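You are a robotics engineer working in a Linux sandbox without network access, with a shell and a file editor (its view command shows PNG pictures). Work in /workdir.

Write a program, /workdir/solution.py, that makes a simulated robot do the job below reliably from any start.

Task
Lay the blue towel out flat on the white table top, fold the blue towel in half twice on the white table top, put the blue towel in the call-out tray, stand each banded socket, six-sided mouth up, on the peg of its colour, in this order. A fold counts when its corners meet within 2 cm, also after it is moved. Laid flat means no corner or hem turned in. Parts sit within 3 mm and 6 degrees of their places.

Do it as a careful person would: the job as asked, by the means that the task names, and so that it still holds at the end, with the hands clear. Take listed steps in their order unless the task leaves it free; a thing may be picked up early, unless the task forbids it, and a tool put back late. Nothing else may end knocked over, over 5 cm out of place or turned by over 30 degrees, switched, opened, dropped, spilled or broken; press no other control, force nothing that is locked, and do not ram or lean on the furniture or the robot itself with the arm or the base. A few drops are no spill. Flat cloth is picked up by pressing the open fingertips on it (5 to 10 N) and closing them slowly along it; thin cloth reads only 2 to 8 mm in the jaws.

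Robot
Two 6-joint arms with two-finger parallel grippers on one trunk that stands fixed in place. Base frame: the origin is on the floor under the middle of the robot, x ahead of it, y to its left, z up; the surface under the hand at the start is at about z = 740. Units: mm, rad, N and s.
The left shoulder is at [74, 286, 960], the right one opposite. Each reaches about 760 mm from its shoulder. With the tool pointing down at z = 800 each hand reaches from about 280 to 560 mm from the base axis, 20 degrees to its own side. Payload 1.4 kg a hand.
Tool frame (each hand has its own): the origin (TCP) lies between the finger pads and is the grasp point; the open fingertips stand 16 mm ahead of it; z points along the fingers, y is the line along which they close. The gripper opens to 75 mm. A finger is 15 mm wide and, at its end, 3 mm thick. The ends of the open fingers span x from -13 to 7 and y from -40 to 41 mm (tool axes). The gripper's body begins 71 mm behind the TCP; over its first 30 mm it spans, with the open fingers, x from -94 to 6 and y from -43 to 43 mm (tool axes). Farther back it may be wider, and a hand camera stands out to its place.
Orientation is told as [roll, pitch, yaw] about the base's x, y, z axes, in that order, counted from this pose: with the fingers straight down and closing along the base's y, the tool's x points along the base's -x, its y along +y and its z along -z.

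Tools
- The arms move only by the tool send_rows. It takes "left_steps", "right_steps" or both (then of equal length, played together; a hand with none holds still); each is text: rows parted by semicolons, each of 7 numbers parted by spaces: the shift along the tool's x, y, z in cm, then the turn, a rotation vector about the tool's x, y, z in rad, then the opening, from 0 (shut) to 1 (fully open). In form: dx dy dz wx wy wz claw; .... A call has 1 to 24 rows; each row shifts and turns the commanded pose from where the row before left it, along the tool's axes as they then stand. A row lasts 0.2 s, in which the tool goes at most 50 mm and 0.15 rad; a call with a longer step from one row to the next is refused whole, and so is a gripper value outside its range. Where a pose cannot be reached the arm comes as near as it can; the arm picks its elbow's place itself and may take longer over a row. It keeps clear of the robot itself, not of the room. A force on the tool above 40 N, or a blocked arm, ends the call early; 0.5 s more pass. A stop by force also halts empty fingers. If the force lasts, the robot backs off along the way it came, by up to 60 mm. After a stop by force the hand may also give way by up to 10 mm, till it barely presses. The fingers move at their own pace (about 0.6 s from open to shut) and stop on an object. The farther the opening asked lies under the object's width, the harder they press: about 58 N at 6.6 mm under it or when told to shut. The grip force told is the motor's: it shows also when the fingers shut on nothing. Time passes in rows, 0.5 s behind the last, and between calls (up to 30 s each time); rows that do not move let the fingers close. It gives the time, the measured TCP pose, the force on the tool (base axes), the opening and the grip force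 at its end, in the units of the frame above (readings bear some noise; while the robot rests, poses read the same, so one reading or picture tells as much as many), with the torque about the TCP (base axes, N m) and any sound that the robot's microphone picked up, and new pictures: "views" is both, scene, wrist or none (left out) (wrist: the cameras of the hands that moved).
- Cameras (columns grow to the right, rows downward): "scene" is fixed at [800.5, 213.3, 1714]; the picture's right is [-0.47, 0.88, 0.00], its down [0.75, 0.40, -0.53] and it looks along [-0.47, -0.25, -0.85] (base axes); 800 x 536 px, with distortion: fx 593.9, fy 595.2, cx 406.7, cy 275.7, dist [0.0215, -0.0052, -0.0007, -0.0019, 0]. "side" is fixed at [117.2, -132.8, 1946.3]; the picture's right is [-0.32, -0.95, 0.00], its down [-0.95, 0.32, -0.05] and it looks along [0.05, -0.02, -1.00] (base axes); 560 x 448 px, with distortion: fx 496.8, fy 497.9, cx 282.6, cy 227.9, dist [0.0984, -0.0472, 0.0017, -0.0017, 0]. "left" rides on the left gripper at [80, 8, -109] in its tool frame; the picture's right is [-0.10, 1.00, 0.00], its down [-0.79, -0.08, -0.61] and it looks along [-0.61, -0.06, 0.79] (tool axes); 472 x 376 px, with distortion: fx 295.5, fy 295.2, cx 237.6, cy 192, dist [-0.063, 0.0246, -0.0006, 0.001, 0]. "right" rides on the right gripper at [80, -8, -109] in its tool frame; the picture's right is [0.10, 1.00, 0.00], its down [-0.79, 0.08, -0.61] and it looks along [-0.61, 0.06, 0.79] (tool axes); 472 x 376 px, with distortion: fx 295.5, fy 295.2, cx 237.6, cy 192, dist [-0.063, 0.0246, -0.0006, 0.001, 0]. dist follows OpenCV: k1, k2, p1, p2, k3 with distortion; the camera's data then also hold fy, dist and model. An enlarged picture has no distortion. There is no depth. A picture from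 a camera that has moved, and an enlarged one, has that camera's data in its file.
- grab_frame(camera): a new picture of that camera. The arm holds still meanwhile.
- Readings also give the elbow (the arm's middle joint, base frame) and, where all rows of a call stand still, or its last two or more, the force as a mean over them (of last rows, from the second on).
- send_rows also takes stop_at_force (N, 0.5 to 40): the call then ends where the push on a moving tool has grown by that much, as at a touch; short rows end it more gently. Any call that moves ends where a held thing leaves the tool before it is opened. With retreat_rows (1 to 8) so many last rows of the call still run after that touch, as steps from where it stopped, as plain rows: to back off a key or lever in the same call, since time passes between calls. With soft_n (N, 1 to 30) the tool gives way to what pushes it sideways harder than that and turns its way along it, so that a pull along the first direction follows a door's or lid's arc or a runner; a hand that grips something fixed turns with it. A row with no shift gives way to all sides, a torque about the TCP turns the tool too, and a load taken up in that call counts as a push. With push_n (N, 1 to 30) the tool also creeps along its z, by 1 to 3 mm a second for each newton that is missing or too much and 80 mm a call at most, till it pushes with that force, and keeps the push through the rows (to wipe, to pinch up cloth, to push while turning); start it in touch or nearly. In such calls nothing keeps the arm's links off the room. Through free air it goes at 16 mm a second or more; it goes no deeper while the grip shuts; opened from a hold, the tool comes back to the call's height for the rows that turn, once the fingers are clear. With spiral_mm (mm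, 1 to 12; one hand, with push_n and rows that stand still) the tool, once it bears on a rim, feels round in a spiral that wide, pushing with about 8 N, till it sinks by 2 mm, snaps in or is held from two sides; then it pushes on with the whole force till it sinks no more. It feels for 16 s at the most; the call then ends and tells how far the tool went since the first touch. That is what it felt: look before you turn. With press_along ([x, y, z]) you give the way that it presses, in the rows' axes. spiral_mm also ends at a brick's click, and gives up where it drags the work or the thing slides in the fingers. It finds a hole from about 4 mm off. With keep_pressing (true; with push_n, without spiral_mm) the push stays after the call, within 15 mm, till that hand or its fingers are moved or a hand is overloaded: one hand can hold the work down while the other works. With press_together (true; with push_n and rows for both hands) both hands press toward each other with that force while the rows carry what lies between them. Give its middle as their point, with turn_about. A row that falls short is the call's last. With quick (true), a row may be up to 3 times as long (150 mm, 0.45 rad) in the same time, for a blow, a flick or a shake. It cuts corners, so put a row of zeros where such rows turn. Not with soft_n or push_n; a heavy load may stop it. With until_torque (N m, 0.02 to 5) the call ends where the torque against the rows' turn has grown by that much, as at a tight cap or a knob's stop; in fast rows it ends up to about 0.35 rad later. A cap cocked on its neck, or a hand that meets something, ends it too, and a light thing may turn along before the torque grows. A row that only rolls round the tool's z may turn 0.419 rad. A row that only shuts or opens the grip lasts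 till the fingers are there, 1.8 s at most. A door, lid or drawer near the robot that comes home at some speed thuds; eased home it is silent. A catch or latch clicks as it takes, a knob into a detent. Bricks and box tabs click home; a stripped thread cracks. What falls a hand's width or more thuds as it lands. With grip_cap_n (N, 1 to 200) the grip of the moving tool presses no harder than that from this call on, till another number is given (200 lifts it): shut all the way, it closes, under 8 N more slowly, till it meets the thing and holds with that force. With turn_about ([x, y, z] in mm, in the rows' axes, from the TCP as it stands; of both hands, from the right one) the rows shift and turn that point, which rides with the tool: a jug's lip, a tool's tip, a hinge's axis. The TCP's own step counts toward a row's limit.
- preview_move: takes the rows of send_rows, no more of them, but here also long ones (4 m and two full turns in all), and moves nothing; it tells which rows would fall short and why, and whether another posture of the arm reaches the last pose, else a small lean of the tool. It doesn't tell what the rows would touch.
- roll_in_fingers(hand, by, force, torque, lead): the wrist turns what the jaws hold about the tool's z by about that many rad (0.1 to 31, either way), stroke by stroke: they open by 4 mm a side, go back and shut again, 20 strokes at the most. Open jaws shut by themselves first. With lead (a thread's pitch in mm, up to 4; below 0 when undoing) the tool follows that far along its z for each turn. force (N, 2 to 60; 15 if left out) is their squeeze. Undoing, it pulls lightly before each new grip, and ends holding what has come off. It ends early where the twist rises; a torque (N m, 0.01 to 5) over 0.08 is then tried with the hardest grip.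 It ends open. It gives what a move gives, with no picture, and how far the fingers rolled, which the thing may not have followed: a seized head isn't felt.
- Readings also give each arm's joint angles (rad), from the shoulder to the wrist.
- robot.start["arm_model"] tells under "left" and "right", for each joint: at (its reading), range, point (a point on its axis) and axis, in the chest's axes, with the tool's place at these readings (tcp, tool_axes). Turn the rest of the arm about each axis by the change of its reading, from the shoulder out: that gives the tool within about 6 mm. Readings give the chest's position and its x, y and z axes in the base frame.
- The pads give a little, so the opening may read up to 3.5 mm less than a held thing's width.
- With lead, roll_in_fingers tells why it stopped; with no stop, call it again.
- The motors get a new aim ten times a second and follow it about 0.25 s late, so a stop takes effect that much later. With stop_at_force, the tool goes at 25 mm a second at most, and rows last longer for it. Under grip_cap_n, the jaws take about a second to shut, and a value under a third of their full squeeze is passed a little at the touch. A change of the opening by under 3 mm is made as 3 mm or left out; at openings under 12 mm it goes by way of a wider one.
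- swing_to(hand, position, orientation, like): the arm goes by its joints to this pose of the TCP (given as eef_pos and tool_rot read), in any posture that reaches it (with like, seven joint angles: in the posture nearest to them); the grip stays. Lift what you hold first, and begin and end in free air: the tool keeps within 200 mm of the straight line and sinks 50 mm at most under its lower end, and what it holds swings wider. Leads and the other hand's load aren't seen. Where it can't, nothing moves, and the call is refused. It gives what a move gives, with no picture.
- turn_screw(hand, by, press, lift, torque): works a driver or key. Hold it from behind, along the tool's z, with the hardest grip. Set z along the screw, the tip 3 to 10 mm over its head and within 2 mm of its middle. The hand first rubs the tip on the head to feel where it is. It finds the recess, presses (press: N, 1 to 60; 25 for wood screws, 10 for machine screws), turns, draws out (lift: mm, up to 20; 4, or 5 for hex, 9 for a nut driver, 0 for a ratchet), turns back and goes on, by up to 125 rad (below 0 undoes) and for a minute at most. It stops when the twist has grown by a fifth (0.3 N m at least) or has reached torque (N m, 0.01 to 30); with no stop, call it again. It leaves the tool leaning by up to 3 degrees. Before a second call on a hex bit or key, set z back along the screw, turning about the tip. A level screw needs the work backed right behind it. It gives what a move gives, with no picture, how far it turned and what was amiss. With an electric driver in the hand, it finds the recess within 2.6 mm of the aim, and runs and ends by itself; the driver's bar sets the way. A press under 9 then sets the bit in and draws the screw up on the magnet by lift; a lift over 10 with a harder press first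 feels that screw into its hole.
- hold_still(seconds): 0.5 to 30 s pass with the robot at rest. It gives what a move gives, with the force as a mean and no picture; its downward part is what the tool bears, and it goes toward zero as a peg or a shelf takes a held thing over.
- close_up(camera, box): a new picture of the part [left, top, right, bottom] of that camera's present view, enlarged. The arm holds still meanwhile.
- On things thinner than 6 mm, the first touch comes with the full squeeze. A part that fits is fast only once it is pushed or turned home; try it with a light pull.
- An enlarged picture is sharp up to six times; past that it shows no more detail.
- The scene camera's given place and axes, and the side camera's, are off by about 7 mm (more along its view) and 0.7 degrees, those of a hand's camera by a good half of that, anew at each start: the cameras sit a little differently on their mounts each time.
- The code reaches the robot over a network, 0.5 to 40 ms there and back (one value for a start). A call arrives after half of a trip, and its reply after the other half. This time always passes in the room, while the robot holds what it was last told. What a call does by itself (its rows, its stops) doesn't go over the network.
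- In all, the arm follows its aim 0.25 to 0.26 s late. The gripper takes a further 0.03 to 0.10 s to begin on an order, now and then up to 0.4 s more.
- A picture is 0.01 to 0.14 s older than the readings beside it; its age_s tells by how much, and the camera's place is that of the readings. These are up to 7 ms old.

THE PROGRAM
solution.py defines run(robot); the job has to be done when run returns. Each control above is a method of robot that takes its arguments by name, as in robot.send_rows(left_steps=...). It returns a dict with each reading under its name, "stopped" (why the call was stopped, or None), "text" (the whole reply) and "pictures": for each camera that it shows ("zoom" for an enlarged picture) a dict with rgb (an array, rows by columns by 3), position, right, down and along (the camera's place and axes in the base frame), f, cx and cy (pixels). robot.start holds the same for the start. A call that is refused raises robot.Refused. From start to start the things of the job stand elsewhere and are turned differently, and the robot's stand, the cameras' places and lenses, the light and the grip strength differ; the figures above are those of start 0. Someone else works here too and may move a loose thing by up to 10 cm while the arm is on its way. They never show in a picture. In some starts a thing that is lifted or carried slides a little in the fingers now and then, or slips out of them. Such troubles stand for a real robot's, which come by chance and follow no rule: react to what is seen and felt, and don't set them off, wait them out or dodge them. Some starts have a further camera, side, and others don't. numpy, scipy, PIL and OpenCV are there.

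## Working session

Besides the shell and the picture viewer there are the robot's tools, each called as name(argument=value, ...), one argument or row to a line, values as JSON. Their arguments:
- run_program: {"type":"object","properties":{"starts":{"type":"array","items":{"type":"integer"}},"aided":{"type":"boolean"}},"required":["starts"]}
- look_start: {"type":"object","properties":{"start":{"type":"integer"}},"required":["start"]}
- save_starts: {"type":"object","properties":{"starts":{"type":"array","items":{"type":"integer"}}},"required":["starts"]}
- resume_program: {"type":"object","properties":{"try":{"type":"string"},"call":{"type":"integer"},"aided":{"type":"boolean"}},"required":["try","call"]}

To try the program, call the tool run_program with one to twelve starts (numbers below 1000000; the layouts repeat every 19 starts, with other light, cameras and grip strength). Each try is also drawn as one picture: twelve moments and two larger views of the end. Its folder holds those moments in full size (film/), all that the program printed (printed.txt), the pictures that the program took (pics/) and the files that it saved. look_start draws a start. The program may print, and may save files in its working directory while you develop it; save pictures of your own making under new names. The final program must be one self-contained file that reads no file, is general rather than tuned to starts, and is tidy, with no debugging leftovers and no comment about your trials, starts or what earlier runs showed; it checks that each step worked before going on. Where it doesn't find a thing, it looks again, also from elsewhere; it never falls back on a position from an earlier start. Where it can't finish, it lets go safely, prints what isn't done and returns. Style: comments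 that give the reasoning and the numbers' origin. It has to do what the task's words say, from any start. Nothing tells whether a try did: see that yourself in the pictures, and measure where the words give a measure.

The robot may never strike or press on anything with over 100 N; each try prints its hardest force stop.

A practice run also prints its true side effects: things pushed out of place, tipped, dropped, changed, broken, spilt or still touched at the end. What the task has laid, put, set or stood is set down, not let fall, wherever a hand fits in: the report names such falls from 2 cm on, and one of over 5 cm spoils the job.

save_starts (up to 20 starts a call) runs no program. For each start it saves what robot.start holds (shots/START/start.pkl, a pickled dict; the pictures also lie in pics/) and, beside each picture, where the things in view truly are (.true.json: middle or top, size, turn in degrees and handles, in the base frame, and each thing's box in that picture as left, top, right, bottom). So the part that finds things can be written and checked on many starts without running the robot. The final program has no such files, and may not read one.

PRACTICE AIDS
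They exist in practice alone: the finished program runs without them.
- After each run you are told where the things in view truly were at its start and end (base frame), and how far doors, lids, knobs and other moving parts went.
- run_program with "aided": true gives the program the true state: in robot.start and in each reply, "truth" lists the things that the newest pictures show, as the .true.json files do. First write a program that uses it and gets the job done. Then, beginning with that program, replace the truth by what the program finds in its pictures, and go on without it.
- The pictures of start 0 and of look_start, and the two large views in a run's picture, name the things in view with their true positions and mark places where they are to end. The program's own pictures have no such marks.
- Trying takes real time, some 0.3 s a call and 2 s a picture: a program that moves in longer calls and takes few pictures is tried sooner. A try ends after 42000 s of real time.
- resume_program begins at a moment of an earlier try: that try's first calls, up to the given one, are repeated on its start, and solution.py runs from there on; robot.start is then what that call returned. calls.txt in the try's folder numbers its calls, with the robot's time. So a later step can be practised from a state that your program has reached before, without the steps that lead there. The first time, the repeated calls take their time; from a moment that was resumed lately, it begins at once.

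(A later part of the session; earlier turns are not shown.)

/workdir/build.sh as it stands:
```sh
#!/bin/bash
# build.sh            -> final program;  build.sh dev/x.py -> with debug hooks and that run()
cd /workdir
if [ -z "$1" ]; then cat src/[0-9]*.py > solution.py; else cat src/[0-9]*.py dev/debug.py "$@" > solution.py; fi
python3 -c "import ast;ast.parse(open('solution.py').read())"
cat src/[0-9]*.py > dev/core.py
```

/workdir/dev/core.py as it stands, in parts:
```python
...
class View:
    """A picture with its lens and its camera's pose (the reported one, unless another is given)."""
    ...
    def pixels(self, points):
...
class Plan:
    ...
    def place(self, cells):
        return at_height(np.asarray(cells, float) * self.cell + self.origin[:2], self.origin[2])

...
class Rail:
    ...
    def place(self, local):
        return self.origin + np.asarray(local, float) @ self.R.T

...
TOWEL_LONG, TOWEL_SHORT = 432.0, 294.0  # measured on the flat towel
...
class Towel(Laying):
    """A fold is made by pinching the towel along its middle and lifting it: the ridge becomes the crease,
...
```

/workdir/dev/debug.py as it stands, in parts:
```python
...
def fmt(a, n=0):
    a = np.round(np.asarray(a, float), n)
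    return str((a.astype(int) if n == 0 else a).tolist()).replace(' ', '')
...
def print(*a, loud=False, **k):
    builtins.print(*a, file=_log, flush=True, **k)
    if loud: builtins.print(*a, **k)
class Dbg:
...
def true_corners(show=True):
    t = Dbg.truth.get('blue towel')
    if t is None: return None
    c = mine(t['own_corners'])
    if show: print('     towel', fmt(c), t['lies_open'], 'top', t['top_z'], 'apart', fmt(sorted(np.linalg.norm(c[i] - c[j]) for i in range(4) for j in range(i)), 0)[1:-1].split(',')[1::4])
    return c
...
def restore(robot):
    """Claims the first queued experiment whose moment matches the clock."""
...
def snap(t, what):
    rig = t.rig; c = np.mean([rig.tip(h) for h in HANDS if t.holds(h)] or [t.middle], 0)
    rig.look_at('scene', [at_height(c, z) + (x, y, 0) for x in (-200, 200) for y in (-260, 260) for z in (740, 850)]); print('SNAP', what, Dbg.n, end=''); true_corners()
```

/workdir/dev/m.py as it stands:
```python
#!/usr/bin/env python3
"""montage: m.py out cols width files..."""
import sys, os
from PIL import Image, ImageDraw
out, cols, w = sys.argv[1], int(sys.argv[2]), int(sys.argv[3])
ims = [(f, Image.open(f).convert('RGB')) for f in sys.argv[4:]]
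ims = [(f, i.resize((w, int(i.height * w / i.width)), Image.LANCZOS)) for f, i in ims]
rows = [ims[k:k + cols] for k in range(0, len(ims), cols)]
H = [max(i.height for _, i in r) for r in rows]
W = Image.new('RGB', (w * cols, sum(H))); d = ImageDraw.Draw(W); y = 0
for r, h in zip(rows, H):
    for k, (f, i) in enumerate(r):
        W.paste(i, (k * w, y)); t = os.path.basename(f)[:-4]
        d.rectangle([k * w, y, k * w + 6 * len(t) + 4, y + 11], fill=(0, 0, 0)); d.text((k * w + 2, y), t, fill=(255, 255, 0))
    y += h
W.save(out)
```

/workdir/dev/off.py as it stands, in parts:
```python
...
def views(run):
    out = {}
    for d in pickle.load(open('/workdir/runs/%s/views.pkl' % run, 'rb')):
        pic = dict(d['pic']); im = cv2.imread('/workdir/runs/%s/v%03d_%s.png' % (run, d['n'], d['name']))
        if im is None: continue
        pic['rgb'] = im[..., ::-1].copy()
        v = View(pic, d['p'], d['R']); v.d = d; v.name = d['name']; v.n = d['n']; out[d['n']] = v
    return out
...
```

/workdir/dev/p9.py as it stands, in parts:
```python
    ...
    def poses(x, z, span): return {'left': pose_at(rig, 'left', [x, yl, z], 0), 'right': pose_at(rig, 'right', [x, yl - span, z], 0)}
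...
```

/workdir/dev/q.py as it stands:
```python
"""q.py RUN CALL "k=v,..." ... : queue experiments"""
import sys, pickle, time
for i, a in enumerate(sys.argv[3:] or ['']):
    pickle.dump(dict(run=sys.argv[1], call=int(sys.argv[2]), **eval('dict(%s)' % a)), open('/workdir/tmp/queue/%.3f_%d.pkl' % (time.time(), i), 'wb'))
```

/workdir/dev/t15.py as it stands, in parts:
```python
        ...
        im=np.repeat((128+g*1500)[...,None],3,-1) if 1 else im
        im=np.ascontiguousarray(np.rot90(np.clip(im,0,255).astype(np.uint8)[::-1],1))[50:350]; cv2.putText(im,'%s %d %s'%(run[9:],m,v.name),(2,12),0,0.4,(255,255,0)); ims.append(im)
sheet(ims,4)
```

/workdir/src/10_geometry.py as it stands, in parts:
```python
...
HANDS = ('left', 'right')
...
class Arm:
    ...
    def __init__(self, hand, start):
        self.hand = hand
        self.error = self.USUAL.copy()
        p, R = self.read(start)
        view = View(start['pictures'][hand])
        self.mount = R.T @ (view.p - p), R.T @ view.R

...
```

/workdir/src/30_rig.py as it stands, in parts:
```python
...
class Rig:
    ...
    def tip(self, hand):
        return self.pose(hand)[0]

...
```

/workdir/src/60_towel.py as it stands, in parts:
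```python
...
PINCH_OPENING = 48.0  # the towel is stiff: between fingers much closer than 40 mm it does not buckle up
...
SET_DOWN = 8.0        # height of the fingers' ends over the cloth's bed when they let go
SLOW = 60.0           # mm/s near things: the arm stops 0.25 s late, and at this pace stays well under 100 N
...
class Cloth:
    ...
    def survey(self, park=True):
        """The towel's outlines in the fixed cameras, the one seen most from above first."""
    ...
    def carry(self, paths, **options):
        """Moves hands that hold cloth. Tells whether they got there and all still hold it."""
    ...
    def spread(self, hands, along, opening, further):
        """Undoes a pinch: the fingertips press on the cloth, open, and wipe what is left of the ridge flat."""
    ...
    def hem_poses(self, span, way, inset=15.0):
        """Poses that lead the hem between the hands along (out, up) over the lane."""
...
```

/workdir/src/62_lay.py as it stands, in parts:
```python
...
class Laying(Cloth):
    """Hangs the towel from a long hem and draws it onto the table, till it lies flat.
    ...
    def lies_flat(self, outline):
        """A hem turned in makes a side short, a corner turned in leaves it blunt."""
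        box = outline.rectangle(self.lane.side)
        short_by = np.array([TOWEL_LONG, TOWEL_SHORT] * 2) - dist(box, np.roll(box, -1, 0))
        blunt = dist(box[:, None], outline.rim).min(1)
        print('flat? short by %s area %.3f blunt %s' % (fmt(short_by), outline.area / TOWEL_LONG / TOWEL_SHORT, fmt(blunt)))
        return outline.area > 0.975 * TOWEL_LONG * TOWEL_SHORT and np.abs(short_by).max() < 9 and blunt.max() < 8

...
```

```bash
cd /workdir && grep -nE '#1(3[0-9]|4[0-9]|5[0-9]) |span|near hem|towel|lane' runs/051_start12/log.txt | sed -n 1,60p | cut -c1-200; cat dev/p21.py
```

```text
2:lane [195,0,742] [1.0,0.0,0.0]
5:     towel [[439,147,741],[457,31,741],[436,-138,743],[378,12,741]] 0.2 top 829.0 apart ['117', '285']
21:     towel [[302,-199,1076],[422,-167,1159],[389,-215,1458],[387,-255,1330]] 0.1 top 1515.0 apart ['150', '392']
28:span 437.9799837201557
29:     towel [[349,-5,1045],[346,-155,932],[323,-432,1043],[286,-406,927]] 0.15 top 1101.0 apart ['188', '428']
37:     towel [[255,21,748],[393,-141,741],[222,-388,743],[287,-374,741]] 0.48 top 786.0 apart ['212', '411']
50:span 207.08858271497732
51:     towel [[363,-16,1157],[338,-222,1175],[342,-339,841],[310,-75,785]] 0.08 top 1218.0 apart ['271', '453']
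59:     towel [[235,21,919],[265,-107,787],[374,-328,741],[523,-75,741]] 0.59 top 971.0 apart ['251', '415']
73:span 396.809889366054
74:     towel [[356,-17,1154],[305,-25,998],[324,-427,943],[346,-455,1176]] 0.14 top 1210.0 apart ['236', '468']
82:     towel [[447,-6,756],[314,-13,754],[279,-426,741],[416,-429,748]] 0.55 top 767.0 apart ['137', '453']
84:near hem [[301,-16,742],[278,-422,742]] 407 False
98:span 378.44937305557244
99:     towel [[340,7,816],[327,-8,1042],[326,-429,1035],[337,-422,812]] 0.08 top 1069.0 apart ['227', '488']
105:  #130 t261 r6 l [52,558,956] F[0,-3,-2] o75.0 g0 | r [52,-561,951] F[0,3,-2] o75.0 g0 
107:     towel [[297,18,741],[405,3,760],[400,-403,744],[301,-414,741]] 0.6 top 777.0 apart ['111', '434']
109:near hem [[295,18,742],[299,-411,742]] 428 True
110:  #133 t267 r24 l [340,123,887] F[3,-3,1] o75.0 g0 
111:  #134 t269 r7 l [329,1,809] F[0,0,1] o75.0 g0 
112:  #136 t272 r11 r [331,-393,807] F[0,0,2] o75.0 g0 
113:  #138 t273 r1 l [330,-2,784] F[1,0,2] o48.0 g0 | r [338,-395,784] F[-2,0,1] o48.0 g0 
114:  #139 t274 r3 l [328,-2,754] F[-1,2,3] o48.0 g0 | r [341,-395,755] F[0,0,2] o48.0 g0 
115:  #140 t275 r1 l [329,-2,748] F[-2,1,1] o48.0 g0 | r [339,-394,747] F[-1,1,2] o48.0 g0 
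116:  #141 t277 r8 l [329,-2,739] F[-2,2,9] o48.0 g0 
117:  #142 t279 r8 r [339,-393,736] F[1,-1,7] o48.0 g0 
118:  #143 t283 r11 l [330,1,741] F[2,-2,2] o5.5 g0 | r [340,-389,737] F[2,-1,2] o5.5 g0 stopped in row 8 (right hand): the held thing left the tool; the commanded pose is now the measured one
119:  #144 t285 r3 l [330,2,739] F[-1,0,10] o2.3 g60 | r [340,-389,736] F[-1,-1,9] o2.3 g60 
120:  #145 t286 r2 l [329,1,758] F[0,-1,-2] o2.2 g60 | r [339,-389,761] F[0,-2,-2] o2.3 g60 
121:  #146 t288 r10 l [343,-15,1047] F[1,-2,-1] o2.2 g60 | r [344,-404,1047] F[0,0,-2] o2.3 g60 
122:span 390.6988645527783
123:     towel [[344,0,1024],[354,-7,825],[360,-425,813],[332,-424,1033]] 0.13 top 1069.0 apart ['222', '475']
124:  #148 t294 r24 l [369,-15,825] F[-4,5,1] o2.2 g61 | r [368,-407,823] F[4,-1,-1] o2.3 g61 
125:  #149 t295 r3 l [310,-14,793] F[2,-4,-1] o2.2 g60 | r [309,-406,793] F[3,-2,-1] o2.3 g61 
126:  #150 t296 r4 l [319,-14,751] F[-2,2,2] o2.2 g60 | r [319,-406,751] F[0,-1,2] o2.3 g60 
127:  #151 t298 r6 l [320,-15,741] F[-1,-1,4] o2.2 g59 | r [319,-406,741] F[0,0,2] o2.3 g60 
128:  #152 t301 r13 l [253,-10,741] F[5,-2,12] o55.6 g0 | r [249,-403,738] F[4,-1,7] o55.6 g0 
129:  #153 t302 r3 l [249,-12,794] F[1,1,-1] o56.0 g0 | r [246,-404,795] F[0,0,-3] o55.9 g0 
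130:  #154 t307 r24 l [184,487,935] F[2,3,1] o75.0 g0 | r [106,-535,935] F[0,2,1] o74.9 g0 
131:  #155 t309 r6 l [51,559,950] F[0,-2,-2] o75.0 g0 | r [52,-559,953] F[2,3,-1] o74.9 g0 
133:     towel [[213,10,741],[490,-15,741],[494,-431,742],[198,-413,741]] 0.97 top 760.0 apart ['297', '524']
135:near hem [[213,10,742],[197,-409,742]] 420 False
136:  #158 t315 r24 l [279,108,885] F[-2,2,0] o75.0 g0 
137:  #159 t317 r7 l [247,-5,809] F[-1,0,0] o75.0 g0 
149:span 389.7288776838036
150:     towel [[339,-11,1027],[349,-21,829],[348,-440,817],[326,-439,1034]] 0.08 top 1071.0 apart ['218', '478']
158:     towel [[407,9,742],[314,-12,757],[300,-430,741],[402,-421,743]] 0.58 top 761.0 apart ['102', '451']
160:near hem [[314,0,742],[298,-426,742]] 426 False
172:span 388.79655577044633
173:     towel [[399,14,829],[326,-18,1041],[325,-421,1039],[376,-412,816]] 0.19 top 1072.0 apart ['229', '489']
181:     towel [[307,20,741],[401,-15,758],[393,-422,742],[294,-412,741]] 0.64 top 764.0 apart ['101', '449']
183:near hem [[306,19,742],[294,-409,742]] 428 True
195:span 393.516542988274
196:     towel [[344,0,1025],[357,-13,824],[363,-430,814],[328,-426,1034]] 0.12 top 1070.0 apart ['223', '479']
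206:     towel [[212,8,741],[489,-20,741],[494,-436,742],[200,-406,741]] 0.95 top 760.0 apart ['296', '527']
222:     towel [[351,-180,1498],[358,-147,1330],[411,-234,1082],[324,-159,1153]] 0.09 top 1531.0 apart ['171', '424']
227:span 378.3295139938973
228:     towel [[359,-398,1089],[343,-398,876],[372,-38,952],[324,-54,1131]] 0.14 top 1186.0 apart ['214', '428']
236:     towel [[150,-460,740],[423,-445,757],[414,-26,741],[251,-52,797]] 0.79 top 850.0 apart ['275', '508']
245:     towel [[150,-461,739],[423,-445,757],[414,-26,741],[248,-54,741]] 0.84 top 764.0 apart ['275', '509']
def rep(t, what, hand='right'):
    snap(t, what); c = true_corners(False); R = t.rig.axes(hand); d = c - c.mean(0); m = c.mean(0) - t.rig.tip(hand)
    print('REP %-7s' % what, 'x', fmt(d[:, 0]), 'y', fmt(d[:, 1]), 'z', fmt(d[:, 2]), 'mean', fmt(m), 'spread %.0f' % np.linalg.norm(c[:, None] - c, axis=-1).max())
def shake(rig, hand, n, amp, axis):
    d = rig.axes(hand).T @ axis * amp / 10
    rig.send({hand: [np.r_[d * s, 0, 0, 0, 0] for s in (-1, 1) * n + (0, 0, 0, 0)]}, quick=True)
def lay2(t, q):
    rig, lane, hand = t.rig, t.lane, 'right'
    R0, f = rig.axes(hand), -lane.side
    R0 = rot(f * -q.get('lean', 0)) @ R0   # + raises the near (crease) side... sign checked by print
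    print('fingers', fmt(R0[:, 2], 2))
    end = lane.place(q.get('out', 150), 70); top, low, slope = q.get('top', 222), q.get('low', 150), q.get('slope', 0.45)
    t0, t1 = q.get('t0', 0.2), q.get('t1', 0.5); tail = q.get('tail', 120)
    run = q.get('length', 430); mid = q.get('mid', 170)
    way = [(-run, top, t0), (110 - run, mid, t0), (-tail, low, t0), (-40, 45, t1), (0, 16, t1)]
    poses = [(end + s * f + z * UP, trailing(R0, f, tr)) for s, z, tr in way]
    print('room', fmt([rig.room(hand, *p) for p in poses], 2))
    t.carry({hand: [(at_height(poses[0][0], TABLE_Z + 270), poses[0][1])]}, speed=110, rest=3)
    if q.get('shake'): shake(rig, hand, 4, q['shake'], UP)
    t.carry({hand: poses[:1]}, speed=100, rest=3); rep(t, 'start')
    t.carry({hand: poses[1:3]}, speed=q.get('v', 100)); rep(t, 'touched')
    t.carry({hand: poses[3:]}, speed=q.get('v', 100)); rep(t, 'laid')
    rig.jaws[hand] = 26.0
    rig.shift(hand, 11 * (np.cos(t1) * f + np.sin(t1) * UP), speed=SLOW, rest=2)
    rig.shift(hand, 45 * (np.sin(max(t1, 0.5)) * f + np.cos(max(t1, 0.5)) * UP), speed=SLOW)
    t.middle = end - 70 * f; o = t.survey()[0]; t.is_folded(o, (TOWEL_LONG / 2, TOWEL_SHORT / 2), f); c = true_corners(False); d = c - c.mean(0)
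    print('REP final  ', 'x', fmt(d[:, 0]), 'y', fmt(d[:, 1]), 'spread %.0f' % np.linalg.norm(c[:, None] - c, axis=-1).max())
def run(robot):
    rig, shop, q = restore(robot); t = Towel(shop); rig.jaws['right'] = 0.0
    lay2(t, q)
```

```bash
cd /workdir && cat > dev/p25.py <<'EOF'
def report(t, what=''):
    o = t.survey()[0]; ok = t.lies_flat(o); c = true_corners(False); L = t.lane
    uv = np.c_[(c - L.origin) @ L.out, (c - L.origin) @ L.side]; uv = uv[np.lexsort((uv[:, 0] > uv[:, 0].mean(), uv[:, 1] > uv[:, 1].mean()))]
    d = lambda i, j: np.linalg.norm(uv[i] - uv[j])
    print('RES', what, 'flat', ok, Dbg.truth['blue towel']['lies_open'], 'top', Dbg.truth['blue towel']['top_z'], 'near %.0f far %.0f left %.0f right %.0f' % (d(0, 2), d(1, 3), d(0, 1), d(2, 3)), fmt(uv), loud=True)
    return o
def run(robot):
    rig, shop, q = restore(robot); t = Towel.__new__(Towel); Laying.__init__(t, shop); lane = t.lane
    rig.jaws = {h: 0.0 for h in HANDS}
    span = np.linalg.norm(rig.tip('right') - rig.tip('left')) + q.get('ds', 0)
    way = q['way']; poses = t.hem_poses(span, way)
    for h in HANDS: print(h, fmt([p[0] for p in poses[h]]), fmt([np.arccos(-p[1][2, 2]) for p in poses[h]], 2))
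    t.carry({h: poses[h][:1] for h in HANDS}, speed=130, rest=5); snap(t, 'start')
    k = q.get('k', len(way))
    t.carry({h: poses[h][1:k] for h in HANDS}, speed=q.get('v', 750), quick=q.get('v', 750) > 240); snap(t, 'flung')
    if k < len(way): t.carry({h: poses[h][k:] for h in HANDS}, speed=q.get('v2', 130)); snap(t, 'drawn')
    last = way[-1][0]
    t.carry(t.hem_poses(span, [(last + q.get('back', 15), SET_DOWN)]), speed=SLOW); snap(t, 'down')
    t.spread(HANDS, -lane.out, PINCH_OPENING + 8, q.get('further', 45))
    t.middle = lane.place(TOWEL_SHORT / 2, span / 2); report(t)
EOF
./build.sh dev/p25.py && rm -f tmp/queue/* && python3 dev/q.py 051_start12 146 "way=[(200,285),(280,285),(360,265),(290,190),(220,120),(160,62),(110,50)]" "way=[(400,275),(330,230),(230,140),(150,62),(110,50)]" "way=[(160,290),(270,290),(380,260),(380,200),(280,120),(170,62),(110,50)]"
```

```text
(no output)
```

resume_program(
  try="051_start12",
  call=146,
  aided=true,
)

```text
start 12: the program ran to its end; ended at 306 s after 13 calls; force stops 0; side effects: none; picture: runs/052_start12/film.png
truly, at the start (base frame, mm): blue towel middle [446.0, -2.0, 765.0], its own corners [[441.0, 145.0, 741.0], [458.0, 29.0, 741.0], [435.0, -140.0, 743.0], [379.0, 11.0, 741.0]], 20% lying open; white table top top [500.0, -170.0, 740.0], turned 90.0 degrees; call-out tray top [479.0, 380.0, 744.0], turned -90.0 degrees; red banded socket middle [198.0, 245.0, 755.0], turned -116.0 degrees; blue banded socket middle [268.0, 368.0, 755.0], turned 98.0 degrees; green banded socket middle [260.0, 501.0, 755.0], turned -94.0 degrees; yellow banded socket middle [227.0, 341.0, 755.0], turned -7.0 degrees; purple banded socket middle [256.0, 294.0, 755.0], turned -161.0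 degrees; orange banded socket middle [275.0, 412.0, 755.0], turned 100.0 degrees; white banded socket middle [226.0, 136.0, 755.0], turned -1.0 degrees; black banded socket middle [210.0, 528.0, 755.0], turned 87.0 degrees; pink banded socket middle [220.0, 445.0, 755.0], turned -68.0 degrees; call-out tray middle [445.0, 380.0, 754.0], turned -90.0 degrees
truly, at the end (base frame, mm): blue towel middle [360.0, -208.0, 742.0], its own corners [[215.0, 12.0, 741.0], [492.0, -15.0, 741.0], [497.0, -431.0, 742.0], [201.0, -413.0, 741.0]], 97% lying open; white table top top [500.0, -170.0, 740.0], turned 90.0 degrees; call-out tray top [479.0, 380.0, 744.0], turned -90.0 degrees; red banded socket middle [198.0, 245.0, 755.0], turned -116.0 degrees; blue banded socket middle [268.0, 368.0, 755.0], turned 98.0 degrees; green banded socket middle [260.0, 501.0, 755.0], turned -94.0 degrees; yellow banded socket middle [227.0, 341.0, 755.0], turned -7.0 degrees; purple banded socket middle [256.0, 294.0, 755.0], turned -161.0 degrees; orange banded socket middle [275.0, 412.0, 755.0], turned 100.0 degrees; white banded socket middle [226.0, 136.0, 755.0], turned -1.0 degrees; black banded socket middle [210.0, 528.0, 755.0], turned 87.0 degrees; pink banded socket middle [220.0, 445.0, 755.0], turned -68.0 degrees; guide plate middle [276.0, 725.0, 748.0], turned -90.0 degrees; rocker arm middle [254.0, 803.0, 745.0], turned -90.0 degrees; rocker arm middle [254.0, 855.0, 745.0], turned -90.0 degrees; folded orange t-shirt middle [371.0, -739.0, 769.0], turned -89.0 degrees
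EXP {'run': '051_start12', 'call': 146, 'way': [(200, 285), (280, 285), (360, 265), (290, 190), (220, 120), (160, 62), (110, 50)]}
RES  flat False 0.97 top 759.0 near 425 far 416 left 278 right 297 [[19,-11],[297,12],[10,414],[306,428]]
```

resume_program(
  try="051_start12",
  call=146,
  aided=true,
)

```text
start 12: the program ran to its end; ended at 307 s after 13 calls; force stops 0; side effects: none; picture: runs/053_start12/film.png
truly, at the start (base frame, mm): blue towel middle [446.0, -2.0, 765.0], its own corners [[441.0, 145.0, 741.0], [458.0, 29.0, 741.0], [435.0, -140.0, 743.0], [379.0, 11.0, 741.0]], 20% lying open; white table top top [500.0, -170.0, 740.0], turned 90.0 degrees; call-out tray top [479.0, 380.0, 744.0], turned -90.0 degrees; red banded socket middle [198.0, 245.0, 755.0], turned -116.0 degrees; blue banded socket middle [268.0, 368.0, 755.0], turned 98.0 degrees; green banded socket middle [260.0, 501.0, 755.0], turned -94.0 degrees; yellow banded socket middle [227.0, 341.0, 755.0], turned -7.0 degrees; purple banded socket middle [256.0, 294.0, 755.0], turned -161.0 degrees; orange banded socket middle [275.0, 412.0, 755.0], turned 100.0 degrees; white banded socket middle [226.0, 136.0, 755.0], turned -1.0 degrees; black banded socket middle [210.0, 528.0, 755.0], turned 87.0 degrees; pink banded socket middle [220.0, 445.0, 755.0], turned -68.0 degrees; call-out tray middle [445.0, 380.0, 754.0], turned -90.0 degrees
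truly, at the end (base frame, mm): blue towel middle [354.0, -218.0, 743.0], its own corners [[215.0, 6.0, 741.0], [490.0, -30.0, 741.0], [481.0, -445.0, 742.0], [203.0, -408.0, 741.0]], 92% lying open; white table top top [500.0, -170.0, 740.0], turned 90.0 degrees; call-out tray top [479.0, 380.0, 744.0], turned -90.0 degrees; red banded socket middle [198.0, 245.0, 755.0], turned -116.0 degrees; blue banded socket middle [268.0, 368.0, 755.0], turned 98.0 degrees; green banded socket middle [260.0, 501.0, 755.0], turned -94.0 degrees; yellow banded socket middle [227.0, 341.0, 755.0], turned -7.0 degrees; purple banded socket middle [256.0, 294.0, 755.0], turned -161.0 degrees; orange banded socket middle [275.0, 412.0, 755.0], turned 100.0 degrees; white banded socket middle [226.0, 136.0, 755.0], turned -1.0 degrees; black banded socket middle [210.0, 528.0, 755.0], turned 87.0 degrees; pink banded socket middle [220.0, 445.0, 755.0], turned -68.0 degrees; guide plate middle [276.0, 725.0, 748.0], turned -90.0 degrees; rocker arm middle [254.0, 803.0, 745.0], turned -90.0 degrees; rocker arm middle [254.0, 855.0, 745.0], turned -90.0 degrees; folded orange t-shirt middle [371.0, -739.0, 769.0], turned -89.0 degrees
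EXP {'run': '051_start12', 'call': 146, 'way': [(400, 275), (330, 230), (230, 140), (150, 62), (110, 50)]}
RES  flat False 0.92 top 772.0 near 414 far 415 left 277 right 280 [[19,-5],[295,27],[12,409],[290,443]]
```

resume_program(
  try="051_start12",
  call=146,
  aided=true,
)

```text
start 12: the program ran to its end; ended at 306 s after 13 calls; force stops 0; side effects: none; picture: runs/054_start12/film.png
truly, at the start (base frame, mm): blue towel middle [446.0, -2.0, 765.0], its own corners [[441.0, 145.0, 741.0], [458.0, 29.0, 741.0], [435.0, -140.0, 743.0], [379.0, 11.0, 741.0]], 20% lying open; white table top top [500.0, -170.0, 740.0], turned 90.0 degrees; call-out tray top [479.0, 380.0, 744.0], turned -90.0 degrees; red banded socket middle [198.0, 245.0, 755.0], turned -116.0 degrees; blue banded socket middle [268.0, 368.0, 755.0], turned 98.0 degrees; green banded socket middle [260.0, 501.0, 755.0], turned -94.0 degrees; yellow banded socket middle [227.0, 341.0, 755.0], turned -7.0 degrees; purple banded socket middle [256.0, 294.0, 755.0], turned -161.0 degrees; orange banded socket middle [275.0, 412.0, 755.0], turned 100.0 degrees; white banded socket middle [226.0, 136.0, 755.0], turned -1.0 degrees; black banded socket middle [210.0, 528.0, 755.0], turned 87.0 degrees; pink banded socket middle [220.0, 445.0, 755.0], turned -68.0 degrees; call-out tray middle [445.0, 380.0, 754.0], turned -90.0 degrees
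truly, at the end (base frame, mm): blue towel middle [360.0, -203.0, 743.0], its own corners [[224.0, 10.0, 741.0], [469.0, -1.0, 741.0], [507.0, -416.0, 742.0], [221.0, -393.0, 741.0]], 88% lying open; white table top top [500.0, -170.0, 740.0], turned 90.0 degrees; call-out tray top [479.0, 380.0, 744.0], turned -90.0 degrees; red banded socket middle [198.0, 245.0, 755.0], turned -116.0 degrees; blue banded socket middle [268.0, 368.0, 755.0], turned 98.0 degrees; green banded socket middle [260.0, 501.0, 755.0], turned -94.0 degrees; yellow banded socket middle [227.0, 341.0, 755.0], turned -7.0 degrees; purple banded socket middle [256.0, 294.0, 755.0], turned -161.0 degrees; orange banded socket middle [275.0, 412.0, 755.0], turned 100.0 degrees; white banded socket middle [226.0, 136.0, 755.0], turned -1.0 degrees; black banded socket middle [210.0, 528.0, 755.0], turned 87.0 degrees; pink banded socket middle [220.0, 445.0, 755.0], turned -68.0 degrees; guide plate middle [276.0, 725.0, 748.0], turned -90.0 degrees; rocker arm middle [254.0, 803.0, 745.0], turned -90.0 degrees; folded orange t-shirt middle [371.0, -739.0, 769.0], turned -89.0 degrees; rocker arm middle [254.0, 855.0, 745.0], turned -90.0 degrees
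EXP {'run': '051_start12', 'call': 146, 'way': [(160, 290), (270, 290), (380, 260), (380, 200), (280, 120), (170, 62), (110, 50)]}
RES  flat False 0.88 top 765.0 near 403 far 417 left 245 right 287 [[28,-10],[273,-1],[30,393],[316,413]]
```

```bash
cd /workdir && cd runs && python3 ../dev/m.py ../tmp/a.png 4 480 052_start12/v*_scene.png 053_start12/v*_scene.png 054_start12/v*_scene.png; ls 052_start12
```

```text
calls.txt
film
film.png
log.txt
pics
printed.txt
solution.py
state.pkl
v148_scene.png
v150_scene.png
v152_scene.png
v158_scene.png
v159_side.png
views.pkl
```

View /workdir/tmp/a.png

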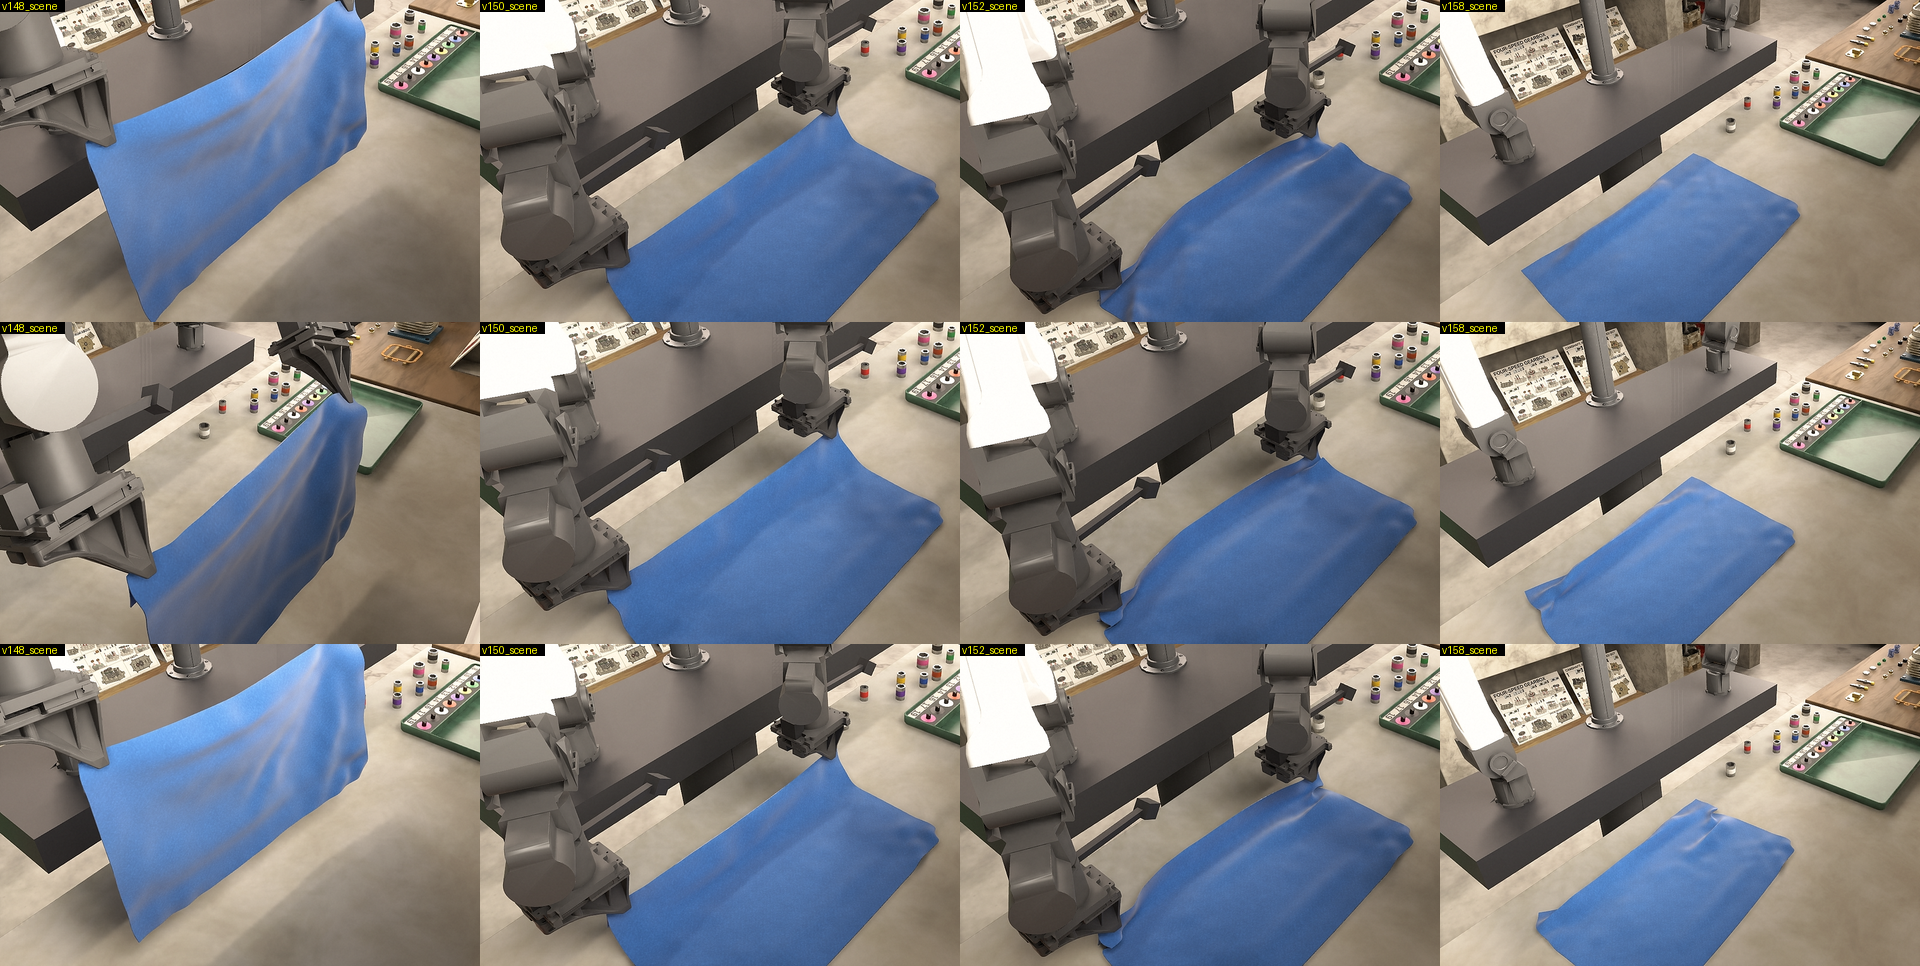

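```bash
cd /workdir && cat dev/off.py dev/m.py && cat > dev/zoomc.py <<'EOF'
"""zoomc.py half RUN:n:corner ... : crops round a true corner in saved views"""
import sys; from off import *
half = float(sys.argv[1]); tiles = []
for a in sys.argv[2:]:
    run, n, k = a.split(':'); vs = pickle.load(open('/workdir/runs/%s/views.pkl' % run, 'rb'))
    d = min(vs, key=lambda d: abs(d['n'] - int(n)))
    rgb = cv2.imread('/workdir/runs/%s/v%03d_%s.png' % (run, d['n'], d['name']))
    v = View(dict(d['pic'], rgb=rgb), d['p'], d['R']); c = d['corners'][int(k)]
    uv = v.pixels(c); r = half * v.focal[0] / np.linalg.norm(c - v.p); s = 190 / r
    im = cv2.warpAffine(rgb, np.array([[s, 0, 190 - s * uv[0]], [0, s, 190 - s * uv[1]]]), (380, 380), flags=cv2.INTER_CUBIC)
    cv2.circle(im, (190, 190), 3, (0, 0, 255), 1); cv2.putText(im, '%s %d %s' % (run[:3], d['n'], d['name']), (3, 15), 0, .5, (0, 255, 255)); tiles.append(im)
while len(tiles) % 5: tiles.append(tiles[0] * 0)
cv2.imwrite('/workdir/tmp/a.png', np.vstack([np.hstack(tiles[i:i + 5]) for i in range(0, len(tiles), 5)]))
EOF
cd dev && ls ../runs/051_start12/ | grep '^v' | tr '\n' ' '
```

```text
import sys, pickle, glob, json
sys.path.insert(0, '/workdir/dev')
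from core import *
np.set_printoptions(suppress=True, linewidth=200, precision=1)
def fmt(a, n=0):
    a = np.round(np.asarray(a, float), n)
    return str((a.astype(int) if n == 0 else a).tolist()).replace(' ', '')
def views(run):
    out = {}
    for d in pickle.load(open('/workdir/runs/%s/views.pkl' % run, 'rb')):
        pic = dict(d['pic']); im = cv2.imread('/workdir/runs/%s/v%03d_%s.png' % (run, d['n'], d['name']))
        if im is None: continue
        pic['rgb'] = im[..., ::-1].copy()
        v = View(pic, d['p'], d['R']); v.d = d; v.name = d['name']; v.n = d['n']; out[d['n']] = v
    return out
def start(n): return pickle.load(open('/workdir/shots/%d/start.pkl' % n, 'rb'))
def save(name, rgb): cv2.imwrite('/workdir/tmp/' + name, np.clip(np.nan_to_num(rgb), 0, 255).astype(np.uint8)[..., ::-1])
#!/usr/bin/env python3
"""montage: m.py out cols width files..."""
import sys, os
from PIL import Image, ImageDraw
out, cols, w = sys.argv[1], int(sys.argv[2]), int(sys.argv[3])
ims = [(f, Image.open(f).convert('RGB')) for f in sys.argv[4:]]
ims = [(f, i.resize((w, int(i.height * w / i.width)), Image.LANCZOS)) for f, i in ims]
rows = [ims[k:k + cols] for k in range(0, len(ims), cols)]
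H = [max(i.height for _, i in r) for r in rows]
W = Image.new('RGB', (w * cols, sum(H))); d = ImageDraw.Draw(W); y = 0
for r, h in zip(rows, H):
    for k, (f, i) in enumerate(r):
        W.paste(i, (k * w, y)); t = os.path.basename(f)[:-4]
        d.rectangle([k * w, y, k * w + 6 * len(t) + 4, y + 11], fill=(0, 0, 0)); d.text((k * w + 2, y), t, fill=(255, 255, 0))
    y += h
W.save(out)
v002_scene.png v003_scene.png v004_side.png v006_left.png v008_left.png v010_left.png v012_left.png v014_left.png v018_right.png v020_right.png v022_right.png v024_right.png v026_right.png v028_right.png v031_scene.png v032_side.png v034_right.png v044_left.png v046_left.png v048_left.png v050_left.png v057_scene.png v064_scene.png v065_side.png v067_right.png v078_scene.png v085_scene.png v086_side.png v088_right.png v100_scene.png v107_scene.png v108_side.png v111_left.png v113_right.png v124_scene.png v131_scene.png v132_side.png v135_left.png v137_right.png v147_scene.png v156_scene.png v157_side.png v160_left.png v162_right.png v173_scene.png v180_scene.png v181_side.png v184_left.png v186_right.png v195_scene.png v202_scene.png v203_side.png v206_left.png v208_right.png v217_scene.png v226_scene.png v227_side.png v229_right.png v239_left.png v241_left.png v243_left.png v245_left.png v250_scene.png v257_scene.png v258_side.png v264_scene.png v265_side.png views.pkl 
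```

```bash
cd /workdir/dev && python3 zoomc.py 60 051_start12:31:1 051_start12:34:1 051_start12:64:1 051_start12:85:1 051_start12:107:1 051_start12:131:1 051_start12:147:1 051_start12:156:1 051_start12:157:1 051_start12:173:1 051_start12:180:1 051_start12:195:1 051_start12:202:1 051_start12:203:1 051_start12:226:1 051_start12:229:1 051_start12:257:1 051_start12:264:1 051_start12:265:1 052_start12:159:1
```

```text
(no output)
```

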